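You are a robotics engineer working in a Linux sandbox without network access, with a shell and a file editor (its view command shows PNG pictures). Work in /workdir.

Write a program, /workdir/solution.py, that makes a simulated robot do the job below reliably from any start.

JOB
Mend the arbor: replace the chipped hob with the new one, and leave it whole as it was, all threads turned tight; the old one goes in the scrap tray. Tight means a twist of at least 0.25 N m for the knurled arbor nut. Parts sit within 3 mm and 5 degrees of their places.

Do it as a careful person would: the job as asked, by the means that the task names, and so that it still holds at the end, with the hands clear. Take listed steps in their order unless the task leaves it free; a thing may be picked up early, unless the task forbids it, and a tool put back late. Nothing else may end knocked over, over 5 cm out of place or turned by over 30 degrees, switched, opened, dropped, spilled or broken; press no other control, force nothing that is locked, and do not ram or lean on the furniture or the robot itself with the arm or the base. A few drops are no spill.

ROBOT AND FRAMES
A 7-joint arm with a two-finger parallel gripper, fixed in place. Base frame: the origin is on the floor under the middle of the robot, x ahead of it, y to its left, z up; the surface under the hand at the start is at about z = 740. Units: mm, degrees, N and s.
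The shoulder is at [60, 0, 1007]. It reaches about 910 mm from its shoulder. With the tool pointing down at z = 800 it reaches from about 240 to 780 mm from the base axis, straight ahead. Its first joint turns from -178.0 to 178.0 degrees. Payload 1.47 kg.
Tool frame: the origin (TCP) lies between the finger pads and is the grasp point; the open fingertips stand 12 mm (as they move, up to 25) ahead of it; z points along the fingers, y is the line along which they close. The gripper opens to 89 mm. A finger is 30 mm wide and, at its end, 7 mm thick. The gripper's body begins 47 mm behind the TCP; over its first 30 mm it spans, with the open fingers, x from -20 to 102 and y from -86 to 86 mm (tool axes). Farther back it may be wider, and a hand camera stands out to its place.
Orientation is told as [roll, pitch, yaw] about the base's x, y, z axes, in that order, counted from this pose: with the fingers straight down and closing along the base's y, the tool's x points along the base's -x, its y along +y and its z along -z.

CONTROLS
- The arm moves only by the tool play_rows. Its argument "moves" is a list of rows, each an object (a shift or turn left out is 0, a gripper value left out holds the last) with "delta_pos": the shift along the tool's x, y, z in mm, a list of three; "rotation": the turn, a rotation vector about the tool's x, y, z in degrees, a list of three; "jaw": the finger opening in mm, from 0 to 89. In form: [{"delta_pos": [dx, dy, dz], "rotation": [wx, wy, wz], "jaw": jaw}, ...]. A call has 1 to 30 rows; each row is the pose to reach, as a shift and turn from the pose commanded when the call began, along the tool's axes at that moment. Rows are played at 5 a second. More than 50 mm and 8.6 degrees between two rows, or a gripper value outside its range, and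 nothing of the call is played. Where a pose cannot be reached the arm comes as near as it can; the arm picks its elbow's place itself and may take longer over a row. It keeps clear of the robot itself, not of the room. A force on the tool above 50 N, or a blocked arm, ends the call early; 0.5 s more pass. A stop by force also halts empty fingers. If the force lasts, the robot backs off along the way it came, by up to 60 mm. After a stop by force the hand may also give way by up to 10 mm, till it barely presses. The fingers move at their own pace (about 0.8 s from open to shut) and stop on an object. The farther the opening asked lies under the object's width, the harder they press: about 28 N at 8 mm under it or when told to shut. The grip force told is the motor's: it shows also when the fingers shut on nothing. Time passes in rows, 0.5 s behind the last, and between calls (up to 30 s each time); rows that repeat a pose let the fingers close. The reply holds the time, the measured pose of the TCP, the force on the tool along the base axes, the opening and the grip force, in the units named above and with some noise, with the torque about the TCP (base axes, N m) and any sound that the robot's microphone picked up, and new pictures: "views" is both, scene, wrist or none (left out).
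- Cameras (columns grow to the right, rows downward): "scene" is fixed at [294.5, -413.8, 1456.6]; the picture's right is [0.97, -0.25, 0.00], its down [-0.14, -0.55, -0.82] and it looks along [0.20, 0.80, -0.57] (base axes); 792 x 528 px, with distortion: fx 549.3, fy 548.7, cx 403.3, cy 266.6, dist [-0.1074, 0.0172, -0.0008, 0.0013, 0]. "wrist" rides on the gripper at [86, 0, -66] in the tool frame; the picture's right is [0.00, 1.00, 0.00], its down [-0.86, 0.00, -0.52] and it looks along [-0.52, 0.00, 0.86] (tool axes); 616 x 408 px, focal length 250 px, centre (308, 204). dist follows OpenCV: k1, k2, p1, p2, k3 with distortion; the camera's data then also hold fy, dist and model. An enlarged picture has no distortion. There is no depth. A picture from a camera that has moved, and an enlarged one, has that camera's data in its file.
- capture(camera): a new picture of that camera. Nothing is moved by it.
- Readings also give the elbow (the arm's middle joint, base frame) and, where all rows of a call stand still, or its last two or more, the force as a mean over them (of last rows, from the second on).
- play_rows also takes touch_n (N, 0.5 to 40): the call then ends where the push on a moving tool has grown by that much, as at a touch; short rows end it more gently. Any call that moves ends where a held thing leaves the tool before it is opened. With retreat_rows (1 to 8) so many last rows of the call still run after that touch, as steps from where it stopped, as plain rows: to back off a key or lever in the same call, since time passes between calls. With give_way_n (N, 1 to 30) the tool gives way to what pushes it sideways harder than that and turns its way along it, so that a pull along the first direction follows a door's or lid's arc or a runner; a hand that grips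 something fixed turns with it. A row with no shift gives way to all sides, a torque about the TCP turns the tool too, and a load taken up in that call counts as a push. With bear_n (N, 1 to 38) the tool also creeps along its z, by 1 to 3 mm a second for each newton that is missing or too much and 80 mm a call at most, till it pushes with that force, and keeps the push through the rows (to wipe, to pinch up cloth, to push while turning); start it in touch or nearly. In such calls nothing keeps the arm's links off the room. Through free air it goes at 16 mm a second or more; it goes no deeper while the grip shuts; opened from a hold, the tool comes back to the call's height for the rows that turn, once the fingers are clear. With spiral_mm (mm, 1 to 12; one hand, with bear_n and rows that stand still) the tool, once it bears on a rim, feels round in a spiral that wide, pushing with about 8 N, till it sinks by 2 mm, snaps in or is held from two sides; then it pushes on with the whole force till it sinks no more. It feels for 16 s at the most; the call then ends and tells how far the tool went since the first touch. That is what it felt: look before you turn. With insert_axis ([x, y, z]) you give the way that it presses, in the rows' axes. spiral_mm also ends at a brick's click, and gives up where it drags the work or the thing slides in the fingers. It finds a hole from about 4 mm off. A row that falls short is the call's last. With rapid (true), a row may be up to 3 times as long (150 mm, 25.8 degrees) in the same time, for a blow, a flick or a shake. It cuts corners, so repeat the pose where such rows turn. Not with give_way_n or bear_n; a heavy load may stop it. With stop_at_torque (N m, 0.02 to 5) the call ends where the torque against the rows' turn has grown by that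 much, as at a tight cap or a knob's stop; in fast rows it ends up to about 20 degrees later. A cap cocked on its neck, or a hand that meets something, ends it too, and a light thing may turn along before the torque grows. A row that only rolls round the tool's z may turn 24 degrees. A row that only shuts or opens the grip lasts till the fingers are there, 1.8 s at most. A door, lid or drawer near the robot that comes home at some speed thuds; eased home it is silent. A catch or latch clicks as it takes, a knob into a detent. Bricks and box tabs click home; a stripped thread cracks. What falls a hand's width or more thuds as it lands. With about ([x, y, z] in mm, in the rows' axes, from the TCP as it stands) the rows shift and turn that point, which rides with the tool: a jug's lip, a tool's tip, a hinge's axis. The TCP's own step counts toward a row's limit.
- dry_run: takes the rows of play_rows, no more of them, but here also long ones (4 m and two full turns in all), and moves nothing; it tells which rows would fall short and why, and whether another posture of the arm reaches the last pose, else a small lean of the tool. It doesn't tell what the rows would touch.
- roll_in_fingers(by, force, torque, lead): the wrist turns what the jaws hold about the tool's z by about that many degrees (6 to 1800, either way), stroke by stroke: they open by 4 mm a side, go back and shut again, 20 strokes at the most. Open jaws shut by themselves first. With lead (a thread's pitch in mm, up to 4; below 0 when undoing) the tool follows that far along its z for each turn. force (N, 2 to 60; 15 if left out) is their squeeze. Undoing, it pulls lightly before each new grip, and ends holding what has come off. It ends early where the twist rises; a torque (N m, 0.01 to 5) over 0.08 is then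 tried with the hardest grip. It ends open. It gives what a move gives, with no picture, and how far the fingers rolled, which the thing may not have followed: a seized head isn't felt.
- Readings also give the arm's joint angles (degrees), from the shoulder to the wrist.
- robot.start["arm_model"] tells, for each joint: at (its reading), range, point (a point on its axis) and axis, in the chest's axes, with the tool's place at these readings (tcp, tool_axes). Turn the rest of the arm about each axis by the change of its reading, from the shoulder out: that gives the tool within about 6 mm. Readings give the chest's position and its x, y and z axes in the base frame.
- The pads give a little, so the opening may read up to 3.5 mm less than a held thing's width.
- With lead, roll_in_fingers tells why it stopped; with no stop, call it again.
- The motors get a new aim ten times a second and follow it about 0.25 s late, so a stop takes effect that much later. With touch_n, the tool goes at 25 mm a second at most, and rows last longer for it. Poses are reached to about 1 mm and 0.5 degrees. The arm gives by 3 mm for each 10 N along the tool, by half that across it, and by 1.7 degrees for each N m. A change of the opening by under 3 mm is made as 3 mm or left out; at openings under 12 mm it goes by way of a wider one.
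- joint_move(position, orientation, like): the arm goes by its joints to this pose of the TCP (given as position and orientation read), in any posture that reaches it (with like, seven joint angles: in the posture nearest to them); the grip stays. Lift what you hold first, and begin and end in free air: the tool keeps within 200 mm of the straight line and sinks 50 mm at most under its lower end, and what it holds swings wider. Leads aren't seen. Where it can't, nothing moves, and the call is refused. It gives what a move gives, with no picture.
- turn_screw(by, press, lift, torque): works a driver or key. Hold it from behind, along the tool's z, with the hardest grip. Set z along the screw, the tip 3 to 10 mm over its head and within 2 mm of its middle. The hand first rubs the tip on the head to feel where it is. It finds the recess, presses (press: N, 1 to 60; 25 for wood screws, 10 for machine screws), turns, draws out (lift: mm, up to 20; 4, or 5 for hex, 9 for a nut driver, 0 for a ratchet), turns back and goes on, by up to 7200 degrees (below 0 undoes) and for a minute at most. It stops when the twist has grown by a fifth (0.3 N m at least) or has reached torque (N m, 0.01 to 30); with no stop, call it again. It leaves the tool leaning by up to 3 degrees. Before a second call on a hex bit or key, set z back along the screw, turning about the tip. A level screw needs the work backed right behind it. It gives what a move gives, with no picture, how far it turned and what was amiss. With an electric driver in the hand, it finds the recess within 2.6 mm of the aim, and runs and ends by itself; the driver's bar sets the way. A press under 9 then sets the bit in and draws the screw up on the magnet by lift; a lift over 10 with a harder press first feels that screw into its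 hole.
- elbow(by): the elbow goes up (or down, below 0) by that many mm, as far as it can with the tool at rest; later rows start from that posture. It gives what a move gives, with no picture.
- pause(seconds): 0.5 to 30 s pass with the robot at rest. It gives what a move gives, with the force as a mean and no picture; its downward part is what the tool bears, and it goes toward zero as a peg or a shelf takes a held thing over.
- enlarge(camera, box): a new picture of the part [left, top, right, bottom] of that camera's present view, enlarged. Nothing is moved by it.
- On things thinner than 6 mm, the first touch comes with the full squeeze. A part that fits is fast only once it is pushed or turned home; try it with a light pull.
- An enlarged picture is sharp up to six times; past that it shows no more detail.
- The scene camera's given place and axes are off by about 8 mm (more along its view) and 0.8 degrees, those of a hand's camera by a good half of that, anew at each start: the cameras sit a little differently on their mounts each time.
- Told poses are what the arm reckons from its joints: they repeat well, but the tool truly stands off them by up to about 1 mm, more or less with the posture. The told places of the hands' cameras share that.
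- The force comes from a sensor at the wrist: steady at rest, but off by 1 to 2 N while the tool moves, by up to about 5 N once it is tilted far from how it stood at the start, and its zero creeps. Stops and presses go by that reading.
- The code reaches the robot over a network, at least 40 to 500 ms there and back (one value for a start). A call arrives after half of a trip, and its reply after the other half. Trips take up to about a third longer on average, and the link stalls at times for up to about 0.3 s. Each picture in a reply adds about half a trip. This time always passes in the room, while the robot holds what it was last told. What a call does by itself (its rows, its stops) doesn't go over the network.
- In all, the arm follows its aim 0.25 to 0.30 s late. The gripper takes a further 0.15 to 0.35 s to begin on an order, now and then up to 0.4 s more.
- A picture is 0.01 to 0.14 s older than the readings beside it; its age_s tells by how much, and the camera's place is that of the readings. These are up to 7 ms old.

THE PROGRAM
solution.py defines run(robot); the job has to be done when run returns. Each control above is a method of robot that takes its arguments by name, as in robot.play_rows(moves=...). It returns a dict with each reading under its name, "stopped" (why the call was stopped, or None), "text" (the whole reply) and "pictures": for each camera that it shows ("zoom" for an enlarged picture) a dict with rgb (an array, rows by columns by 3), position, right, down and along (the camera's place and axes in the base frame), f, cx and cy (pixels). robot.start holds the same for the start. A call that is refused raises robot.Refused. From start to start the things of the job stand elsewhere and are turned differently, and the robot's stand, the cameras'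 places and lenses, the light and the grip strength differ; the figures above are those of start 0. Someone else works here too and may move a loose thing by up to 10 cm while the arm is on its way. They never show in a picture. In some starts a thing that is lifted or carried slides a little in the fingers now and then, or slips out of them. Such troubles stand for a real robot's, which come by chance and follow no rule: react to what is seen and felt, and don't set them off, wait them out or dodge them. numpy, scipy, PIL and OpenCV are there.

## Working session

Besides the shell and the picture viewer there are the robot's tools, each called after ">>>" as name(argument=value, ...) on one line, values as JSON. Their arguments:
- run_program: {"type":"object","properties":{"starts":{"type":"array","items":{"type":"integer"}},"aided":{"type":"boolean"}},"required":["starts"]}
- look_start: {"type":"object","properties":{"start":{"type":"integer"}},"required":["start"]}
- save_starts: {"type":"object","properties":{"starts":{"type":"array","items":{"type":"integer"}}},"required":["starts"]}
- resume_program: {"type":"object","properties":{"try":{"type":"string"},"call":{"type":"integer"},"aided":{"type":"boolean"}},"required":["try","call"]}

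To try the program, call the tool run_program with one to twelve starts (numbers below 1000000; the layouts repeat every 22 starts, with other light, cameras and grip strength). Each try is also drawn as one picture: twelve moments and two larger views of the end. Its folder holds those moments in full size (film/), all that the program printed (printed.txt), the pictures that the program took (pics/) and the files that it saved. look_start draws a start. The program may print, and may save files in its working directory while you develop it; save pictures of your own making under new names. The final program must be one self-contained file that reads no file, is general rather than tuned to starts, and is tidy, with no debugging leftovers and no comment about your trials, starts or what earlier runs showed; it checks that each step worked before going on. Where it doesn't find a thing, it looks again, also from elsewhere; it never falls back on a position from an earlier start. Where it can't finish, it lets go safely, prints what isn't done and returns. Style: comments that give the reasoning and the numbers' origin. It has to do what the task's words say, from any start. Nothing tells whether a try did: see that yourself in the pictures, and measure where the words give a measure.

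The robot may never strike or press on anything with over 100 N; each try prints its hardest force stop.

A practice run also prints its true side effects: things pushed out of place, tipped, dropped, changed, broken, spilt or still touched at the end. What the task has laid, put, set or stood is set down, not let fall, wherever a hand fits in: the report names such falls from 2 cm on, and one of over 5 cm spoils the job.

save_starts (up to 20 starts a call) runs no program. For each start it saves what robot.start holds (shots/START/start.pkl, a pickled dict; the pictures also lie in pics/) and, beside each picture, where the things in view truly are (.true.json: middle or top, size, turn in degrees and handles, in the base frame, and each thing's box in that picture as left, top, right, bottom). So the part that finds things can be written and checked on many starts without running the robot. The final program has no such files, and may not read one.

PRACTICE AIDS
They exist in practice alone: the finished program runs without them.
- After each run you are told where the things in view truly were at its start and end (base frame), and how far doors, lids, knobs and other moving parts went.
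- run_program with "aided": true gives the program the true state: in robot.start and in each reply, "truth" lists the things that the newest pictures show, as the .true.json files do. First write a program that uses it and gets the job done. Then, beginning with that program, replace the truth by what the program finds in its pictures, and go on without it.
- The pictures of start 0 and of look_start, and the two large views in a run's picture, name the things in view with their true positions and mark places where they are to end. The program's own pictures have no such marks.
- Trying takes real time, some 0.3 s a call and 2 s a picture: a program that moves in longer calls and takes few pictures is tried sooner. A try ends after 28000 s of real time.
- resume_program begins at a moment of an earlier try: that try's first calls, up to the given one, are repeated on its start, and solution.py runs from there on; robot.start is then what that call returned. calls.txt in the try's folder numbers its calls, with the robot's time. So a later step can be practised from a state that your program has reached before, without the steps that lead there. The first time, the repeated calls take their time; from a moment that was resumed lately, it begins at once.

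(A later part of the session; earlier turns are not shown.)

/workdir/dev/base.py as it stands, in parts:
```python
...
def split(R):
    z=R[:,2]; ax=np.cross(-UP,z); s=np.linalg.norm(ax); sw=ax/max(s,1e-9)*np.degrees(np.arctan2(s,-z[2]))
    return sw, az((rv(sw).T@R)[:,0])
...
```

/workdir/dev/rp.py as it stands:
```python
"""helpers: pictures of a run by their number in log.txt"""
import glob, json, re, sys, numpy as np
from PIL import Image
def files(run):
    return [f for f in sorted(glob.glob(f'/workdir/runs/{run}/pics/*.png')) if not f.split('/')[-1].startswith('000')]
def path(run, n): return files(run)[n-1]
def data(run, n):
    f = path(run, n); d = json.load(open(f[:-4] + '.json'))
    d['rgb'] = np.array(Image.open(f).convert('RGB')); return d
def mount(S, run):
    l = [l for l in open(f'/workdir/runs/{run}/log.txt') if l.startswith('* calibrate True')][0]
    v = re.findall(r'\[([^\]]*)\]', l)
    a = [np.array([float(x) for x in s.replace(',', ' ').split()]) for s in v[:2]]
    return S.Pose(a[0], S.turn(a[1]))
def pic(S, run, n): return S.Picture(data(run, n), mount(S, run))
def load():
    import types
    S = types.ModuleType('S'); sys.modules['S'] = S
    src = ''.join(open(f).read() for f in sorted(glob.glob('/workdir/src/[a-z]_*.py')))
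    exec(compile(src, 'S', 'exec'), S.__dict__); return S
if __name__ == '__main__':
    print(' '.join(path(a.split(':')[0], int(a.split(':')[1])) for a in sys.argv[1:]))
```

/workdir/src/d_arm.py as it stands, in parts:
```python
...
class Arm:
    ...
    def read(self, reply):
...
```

```bash
cd /workdir; for s in 16 18 19 20 21 24 25; do echo "#### $s"; grep -v "^    " runs/016_start$s/log.txt | grep -B3 "^!! failure" | cut -c1-200 ; done
```

```text
#### 16
  .155 fly<travel<look_from  p[547.9 102.1 877.2] F[ 0.2  0.  -0.2] T[-0.01, 0.03, 0.01] 58.4 j[-13, 9, 28, 123, -15, 43, -117] t271 
  .156 enlarge pic50
* lying nut [588.  72. 766.] truth ([491.0, 162.0, 759.0], -59.0, 90) None
!! failure nut the nut was not found
--
  .522 elbowfly<pick<tip  p[511.7  11.7 768.8] F[-0.1  0.  -0.1] T[0.04, 0.01, 0.0] 47.6 j[-16, 17, 17, 132, -10, 31, -77] t853 
  .523 fly<pick<tip  p[511.2  12.1 850. ] F[ 0.   0.2 -3.9] T[0.0, 0.0, 0.0] 47.6 j[-18, 6, 20, 130, -3, 43, -82] t855 
  .524 fly<travel<look_from  p[426.7  10.1 989.1] F[ 0.2 -0.1 -3.7] T[0.04, 0.04, 0.03] 47.6 j[-22, -38, 21, 150, 19, 47, -19] t858 @ 13: the arm was blocked (arm near the robot's body)
!! failure bush the arm was stopped (stopped in row 13: the arm was blocked (arm near the robot's body); the commanded pose is now the measured one)
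#### 18
  .169 enlarge pic53
  .170 capture pic54
* inspect nut [565.7 210.5 949. ] truth ([401.0, 288.0, 759.0], -42.0, 90)
!! failure nut the nut was not found
--
  .348 fly<travel<look_from  p[342.  446.8 845.1] F[-0.1 -0.7  0.2] T[0.02, 0.01, 0.02] 56.4 j[171, -48, -116, 149, 5, -45, -52] t521 
  .349 elbowfly<travel<look_from  p[342.3 446.5 844.8] F[-0.1 -0.7  0.2] T[0.02, 0.02, 0.03] 56.4 j[175, -42, -122, 149, -1, -44, -42] t522 
  .350 fly<travel<look_from  p[345.1 387.1 844.3] F[ 0.4 -0.6  0.2] T[0.05, 0.07, 0.05] 56.4 j[175, -62, -90, 121, 92, -63, -113] t525 
!! failure medium ring the arm fell short
--
  .541 move<settle<reach  p[ 477.3 -214.1  766.7] F[ 0.  -0.3 -0.3] T[0.02, 0.0, 0.02] 57.6 j[-38, 20, 10, 128, -7, 31, 2] t802 
  .542 set_jaws<close_on<grasp  p[ 477.3 -214.   766.6] F[-0.1 -0.3 -0.2] T[0.03, -0.04, 0.01] 35.2 j[-38, 20, 10, 128, -7, 31, 2] t803 
  .543 fly<pick<tip  p[ 478.2 -213.6  850.4] F[ 0.  -0.4 -0.1] T[0.04, -0.01, 0.01] 25.6 j[-38, 9, 12, 126, -2, 44, -1] t805 @ 4: the held thing left the tool
!! failure long ring it slipped out of the fingers
--
  .580 elbowfly<travel<set_down  p[ 394.4 -172.4  996.2] F[-0.1 -0.4 -4.3] T[0.05, -0.02, 0.03] 53.2 j[-6, -36, -19, 149, -17, 46, 13] t856 
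  .581 fly<travel<set_down  p[ 464.8 -208.9  846.5] F[-0.4 -0.3  0. ] T[0.01, -0.04, 0.06] 42.8 j[-41, 21, 10, 163, -4, -62, -4] t857 @ 6: the held thing left the tool
!! heard thud
!! failure new hob it slipped out of the fingers
#### 19
  .168 enlarge pic53
  .169 capture pic54
* inspect nut [661.7 105.7 949. ] truth ([483.0, 157.0, 759.0], -74.0, 90)
!! failure nut the nut was not found
--
  .217 move<settle<reach  p[518.2 -97.1 766.7] F[0.3 0.1 0.1] T[-0.01, 0.04, 0.0] 58.9 j[-1, 27, -11, 114, 6, 52, -5] t358 
  .218 set_jaws<close_on<grasp  p[518.3 -97.3 767.2] F[ 0.2 -0.1  0.8] T[0.01, 0.01, 0.0] 35.3 j[-1, 27, -11, 114, 6, 52, -5] t360 
  .219 fly<pick<tip  p[517.2 -96.8 850. ] F[-0.1  0.2 -0.1] T[-0.02, -0.03, 0.0] 25.5 j[0, 18, -12, 111, 4, 64, -3] t361 @ 4: the held thing left the tool
!! failure medium ring it slipped out of the fingers
#### 20
  .142 elbowfly<travel<look_from  p[403.2 224.5 991.7] F[-0.1 -0.2 -0.2] T[0.03, -0.02, 0.01] 58.4 j[19, -27, 12, 144, 8, 42, -6] t243 
  .143 fly<travel<look_from  p[403.4 224.4 969.1] F[ 0.3 -0.3  0.1] T[0.04, 0.05, 0.03] 58.4 j[20, -25, 12, 147, 9, 37, -6] t244 
  .144 capture pic39
!! failure nut the nut was not found
--
  .478 fly<travel<look_from  p[463.1 258.1 876.5] F[ 0.  -0.4 -0.4] T[0.06, 0.0, 0.0] 68.0 j[10, 5, 24, 128, -12, 42, -119] t731 
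  .479 enlarge pic136
* lying bush [512. 244. 776.] truth ([485.0, 141.0, 764.0], -79.0, 90) None
!! failure bush the bush was not found
#### 21
#### 24
  .84 fly<travel<look_from  p[ 393.4 -387.8  992.6] F[-0.4 -0.3 -0.9] T[0.06, -0.08, -0.01] 37.6 j[-63, 20, 17, 85, -6, 89, 0] t163 
  .85 fly<travel<look_from  p[ 192.6 -396.7  995.8] F[-0.4 -0.2 -0.1] T[0.03, -0.07, 0.03] 28.3 j[-77, -25, 5, 143, 3, 41, -2] t166 @ 8: the held thing left the tool
!! heard thud
!! failure nut it slipped out of the fingers
--
  .104 set_jaws<close_on<grasp  p[ 379.2 -573.9  936.5] F[-0.4 -0.2  0.2] T[0.02, -0.04, 0.01] 35.7 j[-62, 40, 2, 64, -1, 75, 2] t194 
  .105 move<ease<take_off  p[ 379.2 -573.9  936.5] F[-0.6 -0.3  0.2] T[0.03, -0.03, -0.01] 35.7 j[-62, 40, 2, 64, -1, 75, 2] t195 
  .106 feel<slide<take_off touch=8 p[ 379.2 -573.7  970. ] F[-0.4  0.   0.1] T[-0.01, -0.06, 0.0] 26.5 j[-62, 40, 2, 59, -1, 80, 2] t198 @ 7: the held thing left the tool
!! failure medium ring it slipped out of the fingers
--
  .155 move<settle<reach  p[ 324.5 -331.1  768.9] F[-0.6  0.   0.4] T[0.0, -0.11, -0.01] 70.8 j[-66, 20, 14, 125, -2, 48, 14] t274 
  .156 set_jaws<close_on<grasp  p[ 324.3 -331.2  769. ] F[-0.9 -0.1  0.5] T[-0.05, -0.04, 0.0] 47.7 j[-66, 20, 14, 125, -2, 48, 14] t276 
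  .157 fly<pick<tip  p[ 324.3 -331.9  850.4] F[-0.3 -0.1  0.1] T[0.04, -0.06, -0.02] 37.6 j[-67, 10, 14, 122, 0, 60, 12] t278 @ 4: the held thing left the tool
!! failure bush it slipped out of the fingers
--
  .240 fly<travel<look_from  p[ 286.  -320.6  992.1] F[-0.4  0.1  0.1] T[-0.02, -0.07, 0.0] 56.1 j[-46, -30, -7, 147, -5, 43, 4] t408 
  .241 fly<travel<look_from  p[ 285.5 -320.   968.9] F[-0.6  0.1 -0.2] T[-0.02, -0.11, 0.02] 56.1 j[-46, -29, -7, 150, -5, 38, 4] t409 
  .242 capture pic49
!! failure long ring the long ring was not found
--
  .350 fly<travel<look_from  p[ 181.2 -506.8  876.7] F[ 0.  -0.2  0.3] T[0.05, -0.01, 0.0] 72.9 j[-103, 14, 29, 117, -18, 46, -116] t578 
  .351 enlarge pic89
* lying new hob [ 152. -548.  786.] truth ([220.0, -467.0, 767.0], -151.0, 90) None
!! failure new hob the new hob was not found
#### 25
  .176 enlarge pic53
  .177 capture pic54
* inspect nut [477.6 271.2 949. ] truth ([404.0, 440.0, 759.0], -51.0, 90)
!! failure nut the nut was not found
--
  .475 elbowfly<travel<set_down  p[419.9 -44.4 995.2] F[-0.5  0.2 -3.5] T[-0.01, -0.03, -0.01] 53.2 j[2, -38, -8, 151, -7, 46, 6] t854 
  .476 fly<travel<set_down  p[499.4 -55.4 845.7] F[-0.6 -0.3  0. ] T[0.03, -0.03, 0.05] 43.2 j[12, 24, -28, 163, -20, -67, 10] t856 @ 7: the held thing left the tool
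!! heard thud
!! failure new hob it slipped out of the fingers
```

```bash
cd /workdir; f(){ grep -v "^    " runs/016_start$1/log.txt | grep -B$3 -A$4 "^  \.$2 " | cut -c1-200; echo; }; f 18 543 14 1; f 19 219 14 1; f 24 157 14 1; f 18 581 18 1; f 25 476 18 1
```

```text
  .531 fly<travel<look_from  p[ 498.1 -162.9  876.4] F[ 0.2 -0.6 -0.3] T[0.08, 0.02, 0.01] 41.6 j[-35, 7, 18, 124, -13, 50, -71] t778 
  .532 enlarge pic159
  .533 fly<travel<look_from  p[ 459.6 -160.3  876.7] F[ 0.  -0.3 -0.4] T[0.03, -0.01, 0.02] 41.6 j[-37, -3, 17, 138, -8, 40, -122] t780 
  .534 enlarge pic160
* lying long ring [ 476. -208.  768.] p[ 482.6 -216.4  757.7] lean 90.2 err[-0.4  0.1 -0.3] yaw-89.0 tilt 90 [ 91.4 -40.7  -0.3]
!! tip long ring 90
  .535 set_jaws<reach<pick  p[ 459.8 -160.3  876.8] F[ 0.1 -0.2 -0.4] T[0.0, 0.02, 0.01] 57.6 j[-37, -3, 17, 138, -8, 40, -122] t790 
  .536 fly<travel<reach  p[ 477.5 -214.2  845.1] F[-0.2 -0.3 -0.2] T[0.04, -0.03, 0.02] 57.6 j[-40, 10, 13, 126, -2, 43, -1] t794 
  .537 fly<travel<reach  p[ 477.2 -214.1  829.6] F[-0.1 -0.3 -0.3] T[0.03, -0.02, 0.02] 57.6 j[-39, 11, 12, 127, -4, 41, 0] t796 
  .538 move<settle<reach  p[ 477.2 -214.1  829.7] F[-0.2 -0.3 -0.3] T[0.03, -0.02, 0.02] 57.6 j[-39, 11, 12, 127, -4, 41, 0] t797 
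  .539 feel<reach<pick touch=3 p[ 476.4 -213.6  766.3] F[-0.2 -0.4 -0.3] T[0.04, -0.03, 0.01] 57.6 j[-38, 20, 10, 129, -7, 31, 2] t800 
  .540 move<settle<reach  p[ 476.5 -213.8  766.7] F[-0.1 -0.3 -0.3] T[0.01, -0.02, 0.02] 57.6 j[-38, 19, 10, 129, -7, 31, 2] t801 
  .541 move<settle<reach  p[ 477.3 -214.1  766.7] F[ 0.  -0.3 -0.3] T[0.02, 0.0, 0.02] 57.6 j[-38, 20, 10, 128, -7, 31, 2] t802 
  .542 set_jaws<close_on<grasp  p[ 477.3 -214.   766.6] F[-0.1 -0.3 -0.2] T[0.03, -0.04, 0.01] 35.2 j[-38, 20, 10, 128, -7, 31, 2] t803 
  .543 fly<pick<tip  p[ 478.2 -213.6  850.4] F[ 0.  -0.4 -0.1] T[0.04, -0.01, 0.01] 25.6 j[-38, 9, 12, 126, -2, 44, -1] t805 @ 4: the held thing left the tool
!! failure long ring it slipped out of the fingers

  .208 enlarge pic62
  .209 capture pic63
* inspect medium ring [516.1 -96.  754.8] p[517.1 -97.1 755.7] lean 0.0 err[ 0.1 -0.1 -0.3] yaw0.5 tilt 0
== lay down medium ring
!! tip medium ring 180
  .210 set_jaws<reach<pick  p[466.5 -49.9 844.1] F[-0.   0.1  0.1] T[-0.02, -0.01, -0.01] 58.9 j[2, -8, -10, 157, -4, 11, 3] t347 
  .211 fly<travel<reach  p[518.  -97.4 844.8] F[0.1 0.2 0. ] T[-0.03, 0.01, 0.0] 58.9 j[0, 19, -12, 111, 4, 63, -3] t349 
  .212 fly<travel<reach  p[517.4 -96.8 830.2] F[ 0.2 -0.1  0. ] T[0.02, 0.0, 0.0] 58.9 j[0, 20, -12, 112, 4, 61, -3] t350 
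  .213 move<settle<reach  p[517.4 -96.8 830.3] F[ 0.2  0.1 -0.2] T[0.0, 0.0, 0.0] 58.9 j[0, 20, -12, 112, 4, 61, -3] t352 
  .214 move<settle<reach  p[518.5 -97.5 830.3] F[0.1 0.2 0. ] T[-0.01, 0.01, 0.01] 58.9 j[0, 20, -12, 112, 4, 61, -4] t353 
  .215 feel<reach<pick touch=3 p[517.9 -97.1 767.5] F[0.2 0.1 0.2] T[-0.01, 0.01, 0.0] 58.9 j[-1, 27, -11, 114, 6, 53, -5] t356 
  .216 move<settle<reach  p[518.1 -97.2 767.8] F[0.2 0.  0.2] T[-0.01, 0.02, 0.0] 58.9 j[-1, 27, -11, 114, 6, 53, -5] t357 
  .217 move<settle<reach  p[518.2 -97.1 766.7] F[0.3 0.1 0.1] T[-0.01, 0.04, 0.0] 58.9 j[-1, 27, -11, 114, 6, 52, -5] t358 
  .218 set_jaws<close_on<grasp  p[518.3 -97.3 767.2] F[ 0.2 -0.1  0.8] T[0.01, 0.01, 0.0] 35.3 j[-1, 27, -11, 114, 6, 52, -5] t360 
  .219 fly<pick<tip  p[517.2 -96.8 850. ] F[-0.1  0.2 -0.1] T[-0.02, -0.03, 0.0] 25.5 j[0, 18, -12, 111, 4, 64, -3] t361 @ 4: the held thing left the tool
!! failure medium ring it slipped out of the fingers

  .146 fly<travel<look_from  p[ 315.1 -265.2  844.1] F[-0.5 -0.1  0. ] T[0.02, -0.08, 0.03] 67.6 j[-59, -16, 16, 164, 15, 12, -11] t260 
  .147 enlarge pic29
  .148 capture pic30
* inspect bush [ 324.  -331.9  770. ] p[ 324.2 -332.   769.8] lean 0.0 err[ 0.2  1.  -0.2] yaw-0.1 tilt 0
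== lay down bush
!! tip bush 180
  .149 set_jaws<reach<pick  p[ 314.5 -265.2  844.2] F[-0.3 -0.  -0.1] T[-0.01, -0.07, 0.02] 70.8 j[-59, -16, 16, 164, 16, 12, -11] t263 
  .150 fly<travel<reach  p[ 323.9 -332.3  845.1] F[-0.5 -0.1  0.3] T[0.03, -0.1, -0.03] 70.8 j[-68, 11, 16, 122, 0, 59, 12] t266 
  .151 fly<travel<reach  p[ 324.1 -331.2  830. ] F[-0.3  0.1  0.2] T[-0.03, -0.06, 0.0] 70.8 j[-68, 13, 16, 123, 0, 57, 13] t267 
  .152 move<settle<reach  p[ 324.  -331.3  830.2] F[-0.3  0.1  0.2] T[-0.02, -0.07, 0.0] 70.8 j[-68, 13, 16, 123, 0, 57, 13] t268 
  .153 feel<reach<pick touch=3 p[ 323.4 -331.6  769.8] F[-0.6  0.   0.6] T[-0.02, -0.11, -0.01] 70.8 j[-67, 20, 14, 125, -2, 48, 14] t272 
  .154 move<settle<reach  p[ 323.3 -331.7  770. ] F[-0.7 -0.1  0.5] T[0.02, -0.14, -0.02] 70.8 j[-67, 20, 14, 125, -2, 48, 14] t273 
  .155 move<settle<reach  p[ 324.5 -331.1  768.9] F[-0.6  0.   0.4] T[0.0, -0.11, -0.01] 70.8 j[-66, 20, 14, 125, -2, 48, 14] t274 
  .156 set_jaws<close_on<grasp  p[ 324.3 -331.2  769. ] F[-0.9 -0.1  0.5] T[-0.05, -0.04, 0.0] 47.7 j[-66, 20, 14, 125, -2, 48, 14] t276 
  .157 fly<pick<tip  p[ 324.3 -331.9  850.4] F[-0.3 -0.1  0.1] T[0.04, -0.06, -0.02] 37.6 j[-67, 10, 14, 122, 0, 60, 12] t278 @ 4: the held thing left the tool
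!! failure bush it slipped out of the fingers

* inspect new hob [620. 392. 786.] p[621.5 392.9 792.1] lean 0.0 err[-0.5 -0.1  0.1] yaw-0.1 tilt 0
== lay down new hob
!! tip new hob 180
  .567 set_jaws<reach<pick  p[551.2 389.  843.9] F[-0.3 -0.3 -0.1] T[0.03, -0.04, 0.03] 74.8 j[17, 28, 22, 109, -21, 25, 14] t833 
  .568 elbowfly<travel<reach  p[551.2 389.2 844.1] F[-0.1 -0.3 -0.5] T[0.04, -0.04, 0.02] 74.8 j[35, 26, 3, 109, -2, 23, 1] t834 
  .569 fly<travel<reach  p[622.2 390.6 845.2] F[-0.2 -0.2 -0.2] T[0.02, -0.03, 0.01] 74.8 j[36, 48, -9, 67, 23, 63, 92] t838 
  .570 fly<travel<reach  p[622.6 390.4 830.1] F[-0.1 -0.4 -0.4] T[0.06, -0.01, 0.01] 74.8 j[36, 49, -9, 68, 23, 61, 91] t839 
  .571 move<settle<reach  p[622.5 390.6 830.4] F[-0.1 -0.3 -0.3] T[0.04, -0.01, 0.01] 74.8 j[36, 49, -9, 68, 23, 61, 91] t840 
  .572 feel<reach<pick touch=3 p[622.  390.2 782.2] F[ 0.1 -0.3 -0.3] T[0.03, 0.02, 0.02] 74.8 j[36, 53, -8, 69, 24, 56, 89] t843 
  .573 move<settle<reach  p[622.  390.2 782.2] F[ 0.2 -0.2 -0.2] T[0.02, 0.02, 0.02] 74.8 j[36, 53, -8, 70, 24, 56, 89] t844 
  .574 set_jaws<close_on<grasp  p[622.  390.2 782.2] F[ 0.1 -0.3 -0.2] T[0.0, -0.01, 0.02] 53.2 j[36, 53, -8, 70, 24, 56, 89] t846 
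  .575 fly<pick<tip  p[622.  390.2 849.8] F[-0.1 -0.4 -4.3] T[0.05, -0.02, 0.01] 53.2 j[36, 47, -9, 67, 23, 63, 92] t847 
  .576 fly<travel<look_from  p[621.8 390.5 992.1] F[-0.5 -0.2 -4.1] T[0.03, -0.06, 0.0] 53.2 j[34, 46, -9, 48, 20, 84, 98] t848 
  .577 fly<travel<look_from  p[ 435.3 -148.9  995.4] F[-0.3 -0.2 -4.1] T[0.03, 0.0, 0.03] 53.2 j[7, -30, -26, 143, -18, 46, 23] t853 
  .578 fly<travel<look_from  p[ 395.1 -171.2  995.5] F[-0.1 -0.1 -4.3] T[0.02, -0.02, 0.03] 53.2 j[2, -38, -26, 148, -24, 48, 18] t854 
  .579 capture pic169
* spot new hob [ 472. -212.  740.]
  .580 elbowfly<travel<set_down  p[ 394.4 -172.4  996.2] F[-0.1 -0.4 -4.3] T[0.05, -0.02, 0.03] 53.2 j[-6, -36, -19, 149, -17, 46, 13] t856 
  .581 fly<travel<set_down  p[ 464.8 -208.9  846.5] F[-0.4 -0.3  0. ] T[0.01, -0.04, 0.06] 42.8 j[-41, 21, 10, 163, -4, -62, -4] t857 @ 6: the held thing left the tool
!! heard thud

  .462 capture pic128
* inspect new hob [700. 328. 786.] p[699.9 325.6 779.7] lean 0.0 err[-0.1 -1.4 -0.3] yaw-0.1 tilt 0
== lay down new hob
!! tip new hob 180
  .463 set_jaws<reach<pick  p[631.1 334.8 844. ] F[-0.3  0.1  0.1] T[0.0, -0.01, -0.02] 75.2 j[35, 32, -5, 100, 5, 27, -3] t828 
  .464 fly<travel<reach  p[699.6 323.3 845.1] F[ 0.3  0.3 -0.3] T[-0.01, 0.06, 0.0] 75.2 j[35, 54, -21, 61, 32, 62, 108] t833 
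  .465 elbowfly<travel<reach  p[699.6 323.2 845.7] F[0.1 0.4 0. ] T[-0.06, 0.02, 0.0] 75.2 j[29, 52, -11, 61, 23, 60, 111] t834 
  .466 fly<travel<reach  p[699.5 322.8 830.1] F[0.1 0.4 0.2] T[-0.05, 0.04, -0.01] 75.2 j[29, 53, -11, 61, 24, 59, 111] t836 
  .467 move<settle<reach  p[699.6 323.2 830.2] F[0.  0.3 0.3] T[-0.03, 0.03, 0.0] 75.2 j[29, 54, -10, 61, 24, 59, 111] t837 
  .468 feel<reach<pick touch=3 p[699.9 323.3 769.6] F[0.2 0.2 0.6] T[-0.03, 0.05, -0.01] 75.2 j[29, 59, -9, 62, 25, 53, 109] t841 
  .469 move<settle<reach  p[699.6 323.4 769.4] F[0.  0.2 0.3] T[-0.01, 0.03, 0.0] 75.2 j[29, 58, -9, 62, 25, 53, 109] t842 
  .470 set_jaws<close_on<grasp  p[699.6 323.3 769.4] F[-0.   0.1  0.4] T[-0.05, -0.04, 0.0] 53.2 j[29, 58, -9, 62, 25, 53, 109] t844 
  .471 fly<pick<tip  p[700.3 323.3 850.9] F[-0.1  0.5 -3.4] T[-0.07, 0.0, -0.01] 53.2 j[29, 52, -11, 60, 23, 61, 112] t846 
  .472 fly<travel<look_from  p[693.1 319.7 992.3] F[ 0.7  0.3 -3.7] T[-0.05, 0.12, 0.01] 53.2 j[27, 49, -11, 42, 21, 81, 117] t848 
  .473 fly<travel<look_from  p[419.5 -44.5 995.5] F[-0.3  0.  -3.7] T[0.02, 0.0, -0.01] 53.2 j[13, -39, -18, 151, -17, 47, 13] t852 
  .474 capture pic129
* spot new hob [508. -56. 740.]
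  .475 elbowfly<travel<set_down  p[419.9 -44.4 995.2] F[-0.5  0.2 -3.5] T[-0.01, -0.03, -0.01] 53.2 j[2, -38, -8, 151, -7, 46, 6] t854 
  .476 fly<travel<set_down  p[499.4 -55.4 845.7] F[-0.6 -0.3  0. ] T[0.03, -0.03, 0.05] 43.2 j[12, 24, -28, 163, -20, -67, 10] t856 @ 7: the held thing left the tool
!! heard thud
```

```bash
cd /workdir; grep -v "^    " runs/016_start18/log.txt | grep -B32 -A3 "^  \.350 " | cut -c1-170 | grep -v enlarge; grep -n "lying nut\|inspect nut\|standing" runs/016_start21/log.txt | cut -c1-220; grep -B18 "lying nut" runs/016_start21/log.txt | grep enlarge | head
```

```text
  .322 fly<travel<look_from  p[370.9 498.6 877. ] F[ 0.4 -0.2 -0.1] T[0.03, 0.05, -0.01] 35.6 j[61, 34, -4, 83, 2, 70, -1] t474 
  .324 fly<travel<look_from  p[331.5 505.5 876.9] F[-0.1 -0.4 -0.2] T[0.05, 0.01, 0.01] 35.6 j[62, 29, 1, 91, -6, 65, -36] t476 
  .326 fly<travel<look_from  p[301.7 482.9 876.9] F[ 0.5 -0.2 -0.3] T[0.03, 0.06, -0.01] 35.6 j[58, 19, 8, 106, -13, 55, -74] t478 
  .328 fly<travel<look_from  p[294.6 444.8 876.7] F[ 0.1 -0.5  0. ] T[0.06, 0.03, 0.01] 35.6 j[49, 9, 15, 122, -12, 43, -119] t481 
* lying medium ring [344. 456. 762.] p[347.5 460.4 757.3] lean 89.9 err[-0.2 -0.1  0.3] yaw89.2 tilt 90 [34.4 93.9  0.2]
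!! tip medium ring 90
  .330 set_jaws<reach<pick  p[294.6 444.8 876.7] F[ 0.2 -0.5  0.1] T[0.04, 0.03, 0.01] 57.6 j[49, 9, 15, 122, -12, 43, -119] t492 
  .331 fly<travel<reach  p[347.4 459.5 845.3] F[ 0.3 -0.4  0.2] T[0.06, 0.05, 0.01] 57.6 j[59, 21, -1, 109, 0, 48, -12] t496 
  .332 fly<travel<reach  p[347.2 459.3 829.7] F[ 0.1 -0.3  0.3] T[0.03, 0.02, 0.0] 57.6 j[59, 23, -1, 110, 0, 46, -12] t497 
  .333 move<settle<reach  p[347.2 459.4 829.8] F[ 0.2 -0.3  0. ] T[0.03, 0.03, 0.01] 57.6 j[59, 23, -1, 110, 0, 46, -12] t498 
  .334 feel<reach<pick touch=3 p[346.8 459.9 768.4] F[ 0.2 -0.5  0.2] T[0.07, 0.05, 0.01] 57.6 j[60, 30, -2, 111, 2, 38, -13] t501 
  .335 move<settle<reach  p[347.  459.9 768.7] F[ 0.2 -0.4  0.3] T[0.07, 0.03, 0.01] 57.6 j[60, 29, -2, 111, 2, 38, -13] t502 
  .336 set_jaws<close_on<grasp  p[346.9 460.  768.7] F[ 0.1 -0.4  0.3] T[0.06, 0.04, 0.01] 35.2 j[60, 29, -2, 111, 2, 38, -13] t504 
  .337 fly<pick<tip  p[347.4 459.1 850.2] F[ 0.1 -0.4 -0.8] T[0.06, 0.01, 0.01] 35.2 j[60, 21, -2, 109, 1, 49, -12] t505 
  .338 fly<travel<look_from  p[296.9 377.  995.6] F[ 0.2 -0.6 -0.9] T[0.08, 0.03, 0.04] 35.2 j[59, -19, -1, 138, 0, 41, 0] t507 
  .339 capture pic105
* spot new hob [344. 452. 740.]
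  .340 fly<travel<set_down  p[342.2 447.  844.8] F[-0.1 -0.6 -0.5] T[0.0, 0.02, 0.02] 35.2 j[166, -59, -106, 148, 17, -47, -70] t510 
  .341 elbowfly<travel<set_down  p[342.6 446.9 845. ] F[-0.2 -0.6 -0.6] T[0.0, 0.01, 0.01] 35.2 j[175, -43, -121, 149, 0, -44, -43] t511 
  .342 fly<travel<set_down  p[342.6 446.7 813.5] F[-0.3 -0.6 -0.5] T[0.0, 0.0, 0.0] 35.2 j[175, -52, -122, 147, 1, -48, -52] t512 
  .343 feel<set_down<park touch=2 p[342.2 446.9 768.3] F[ 0.  -0.7  0.4] T[0.02, -0.02, -0.01] 35.2 j[175, -65, -124, 144, 0, -52, -62] t515 @ 11: touch
  .344 feel<set_down<park touch=2 p[342.  446.9 768.3] F[-0.6 -0.7  0.9] T[0.03, 0.02, 0.03] 35.2 j[175, -66, -123, 144, 0, -52, -63] t516 @ 2: touch
  .345 set_jaws<release<let_go  p[342.2 446.8 768.2] F[-0.3 -0.7  0.3] T[0.04, 0.0, 0.01] 56.4 j[175, -66, -123, 144, 0, -52, -63] t517 
  .346 let_go<set_down<park  p[342.5 446.4 813.6] F[-0.1 -0.7  0. ] T[0.05, 0.0, 0.02] 56.4 j[172, -57, -117, 147, 6, -48, -61] t519 
  .347 elbowfly<travel<look_from  p[342.3 446.5 813.1] F[-0.1 -0.7  0.2] T[0.01, 0.01, 0.02] 56.4 j[174, -54, -121, 147, 2, -48, -54] t520 
  .348 fly<travel<look_from  p[342.  446.8 845.1] F[-0.1 -0.7  0.2] T[0.02, 0.01, 0.02] 56.4 j[171, -48, -116, 149, 5, -45, -52] t521 
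  .349 elbowfly<travel<look_from  p[342.3 446.5 844.8] F[-0.1 -0.7  0.2] T[0.02, 0.02, 0.03] 56.4 j[175, -42, -122, 149, -1, -44, -42] t522 
  .350 fly<travel<look_from  p[345.1 387.1 844.3] F[ 0.4 -0.6  0.2] T[0.05, 0.07, 0.05] 56.4 j[175, -62, -90, 121, 92, -63, -113] t525 
!! failure medium ring the arm fell short
== free_hand medium ring call 350
  .351 set_jaws<free_hand<_mend  p[345.5 387.  844. ] F[ 0.  -0.5  0.3] T[0.04, 0.03, 0.03] 56.4 j[175, -62, -90, 121, 92, -63, -113] t526 
39:* inspect nut [344.1 451.3 946. ] p[344.2 451.3 945.4] lean 0.0 err[ 0.2  0.3 -0.6] yaw137.6 tilt 0
93:* inspect nut [316.  268.5 758.8] p[316.1 268.  759.5] lean 0.0 err[ 0.1  0.  -0.5] yaw-179.9 tilt 0
133:* inspect nut [155.9 443.6 758.6] truth ([160.0, 437.0, 759.0], -6.0, 90)
160:* inspect nut [164. 440. 766.] truth ([160.0, 437.0, 759.0], -6.0, 90)
191:* lying nut [164. 440. 766.] p[162.6 444.6 758.6] lean 91.0 err[ 0.5 -2.2 -0.2] yaw-95.9 tilt 90 [20.6 97.8 -1.7]
228:* inspect nut [155.8 444.1 759.6] truth ([148.0, 447.0, 759.0], -19.0, 90)
254:* inspect nut [156. 448. 766.] truth ([148.0, 447.0, 759.0], -19.0, 90)
288:* lying nut [156. 448. 766.] p[151.  454.6 759. ] lean 89.6 err[ 0.6 -2.1 -0. ] yaw95.1 tilt 90 [24.4 97.   0.6]
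329:* inspect nut [156.1 443.7 757.8] p[157.1 437.3 758.5] lean 0.0 err[ 1.1  0.3 -1.5] yaw-88.4 tilt 180
330:== standing nut {'name': 'knurled arbor nut', 'centre': [156.0, 437.0, 750.0], 'size': [38.0, 38.0, 20.0], 'yaw': 45.0, 'tilt': 180, 'foot_top_z': [740.0, 760.0]}
623:== standing medium ring {'name': 'medium spacing ring', 'centre': [156.0, 448.0, 748.0], 'size': [36.0, 36.0, 16.0], 'yaw': -108.0, 'tilt': 180, 'foot_top_z': [740.0, 756.0]}
922:== standing bush {'name': 'running bush', 'centre': [158.0, 449.0, 755.0], 'size': [48.0, 48.0, 30.0], 'yaw': 109.0, 'tilt': 180, 'foot_top_z': [740.0, 770.0]}
1217:== standing long ring {'name': 'long spacing ring', 'centre': [344.0, 451.0, 869.0], 'size': [36.0, 36.0, 22.0], 'yaw': -151.0, 'tilt': 0, 'foot_top_z': [858.0, 880.0]}
1643:== standing new hob {'name': 'hob', 'centre': [177.0, 590.0, 772.0], 'size': [56.0, 53.0, 40.0], 'yaw': 69.0, 'tilt': 0, 'foot_top_z': [752.0, 792.0]}
  .124 enlarge pic37
  .126 enlarge pic38
  .183 enlarge pic57
  .186 enlarge pic58
```

```bash
cd /workdir; sed -n 160,191p runs/016_start21/log.txt | grep -v "fly\|elbow" | cut -c1-150; sed -n 315,329p runs/016_start21/log.txt | grep -v "fly" | cut -c1-150; cat dev/mont.py
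```

```text
* inspect nut [164. 440. 766.] truth ([160.0, 437.0, 759.0], -6.0, 90)
  .112 enlarge pic32
  .114 enlarge pic33
  .118 enlarge pic34
  .120 enlarge pic35
  .122 enlarge pic36
  .124 enlarge pic37
  .126 enlarge pic38
    refine [174.4 434.  761.3] lean70.3 yaw-17.8 0.52
    fit_from_two_sides [174.4 434.  761.3] lean70.3 yaw-17.8 0.52
    refine [177.8 433.2 761.8] lean70.6 yaw-14.8 0.50
    fit_from_two_sides [177.8 433.2 761.8] lean70.6 yaw-14.8 0.50
    refine [162.6 444.6 758.6] lean91.0 yaw-101.9 0.61
    fit_from_two_sides [162.6 444.6 758.6] lean91.0 yaw-101.9 0.61
    refine [162.1 444.8 757.7] lean90.6 yaw-92.4 0.59
    fit_from_two_sides [162.1 444.8 757.7] lean90.6 yaw-92.4 0.59
    refine [156.1 443.3 748.1] lean49.6 yaw150.2 0.50
    fit_from_two_sides [156.1 443.3 748.1] lean49.6 yaw150.2 0.50
    refine [144.7 439.4 764.1] lean69.9 yaw165.2 0.46
    fit_from_two_sides [144.7 439.4 764.1] lean69.9 yaw165.2 0.46
    fitness 0.34
    is_gold 0.00
* lying nut [164. 440. 766.] p[162.6 444.6 758.6] lean 91.0 err[ 0.5 -2.2 -0.2] yaw-95.9 tilt 90 [20.6 97.8 -1.7]
  .211 capture pic61
  .214 enlarge pic62
  .215 capture pic63
    refine [157.1 437.3 758.5] lean1.1 yaw-0.0 0.65
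    fit_from_two_sides [157.1 437.3 758.5] lean1.1 yaw-0.0 0.65
    refine [157.2 437.4 758.1] lean8.0 yaw-0.3 0.63
    fit_from_two_sides [157.2 437.4 758.1] lean8.0 yaw-0.3 0.63
    refine [157.1 437.3 758.5] lean0.0 yaw-43.4 0.50
    find_notch [157.1 437.3 758.5] lean0.0 yaw-43.4 0.08
    fitness 0.01
    fitness 0.03
    fitness 0.48
* inspect nut [156.1 443.7 757.8] p[157.1 437.3 758.5] lean 0.0 err[ 1.1  0.3 -1.5] yaw-88.4 tilt 180
import sys,glob
from PIL import Image,ImageDraw
out=sys.argv[1]; cols=int(sys.argv[2]); w=int(sys.argv[3]); fs=sys.argv[4:]
h=w*2//3
M=Image.new('RGB',(w*cols,h*((len(fs)+cols-1)//cols)))
for i,f in enumerate(fs):
    im=Image.open(f).convert('RGB'); s=min(w/im.width,h/im.height); im=im.resize((int(im.width*s),int(im.height*s)),Image.LANCZOS)
    ImageDraw.Draw(im).text((3,3),'/'.join(f.split('/')[-3:]),fill=(255,255,0))
    M.paste(im,((i%cols)*w,(i//cols)*h))
M.save(out)
```

```bash
cd /workdir; python3 dev/mont.py /tmp/m.png 3 560 $(python3 dev/rp.py 016_start21:{32,34,35,38,62,11}); sed -n 80,93p runs/016_start21/log.txt | grep enlarge
```

```text
  .62 enlarge pic15
  .65 enlarge pic17
```

View /tmp/m.png

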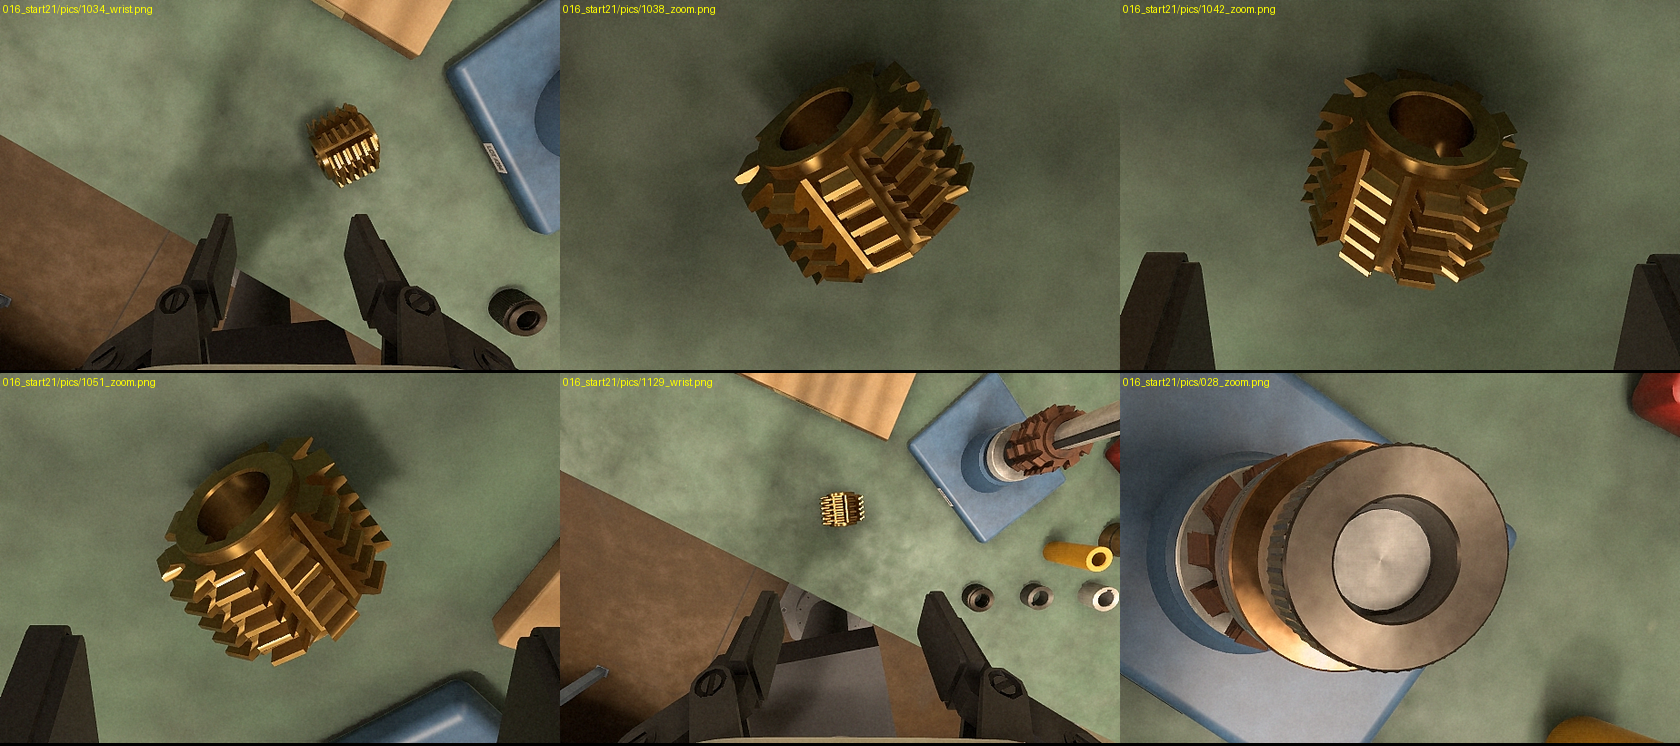

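```bash
cd /workdir; python3 - <<'E'
s=open('dev/rp.py').read()
s=s.replace("""    return [f for f in sorted(glob.glob(f'/workdir/runs/{run}/pics/*.png')) if""","""    return [f for f in sorted(glob.glob(f'/workdir/runs/{run}/pics/*.png') or glob.glob(f'/workdir/keep/{run}/pics/*.png'), key=lambda f: (int(f.split('/')[-1].split('_')[0]), f)) if""")
open('dev/rp.py','w').write(s)
E
python3 dev/mont.py /tmp/m.png 3 600 $(python3 dev/rp.py 016_start21:{32,34,35,60,62,15})
```

```text
(no output)
```

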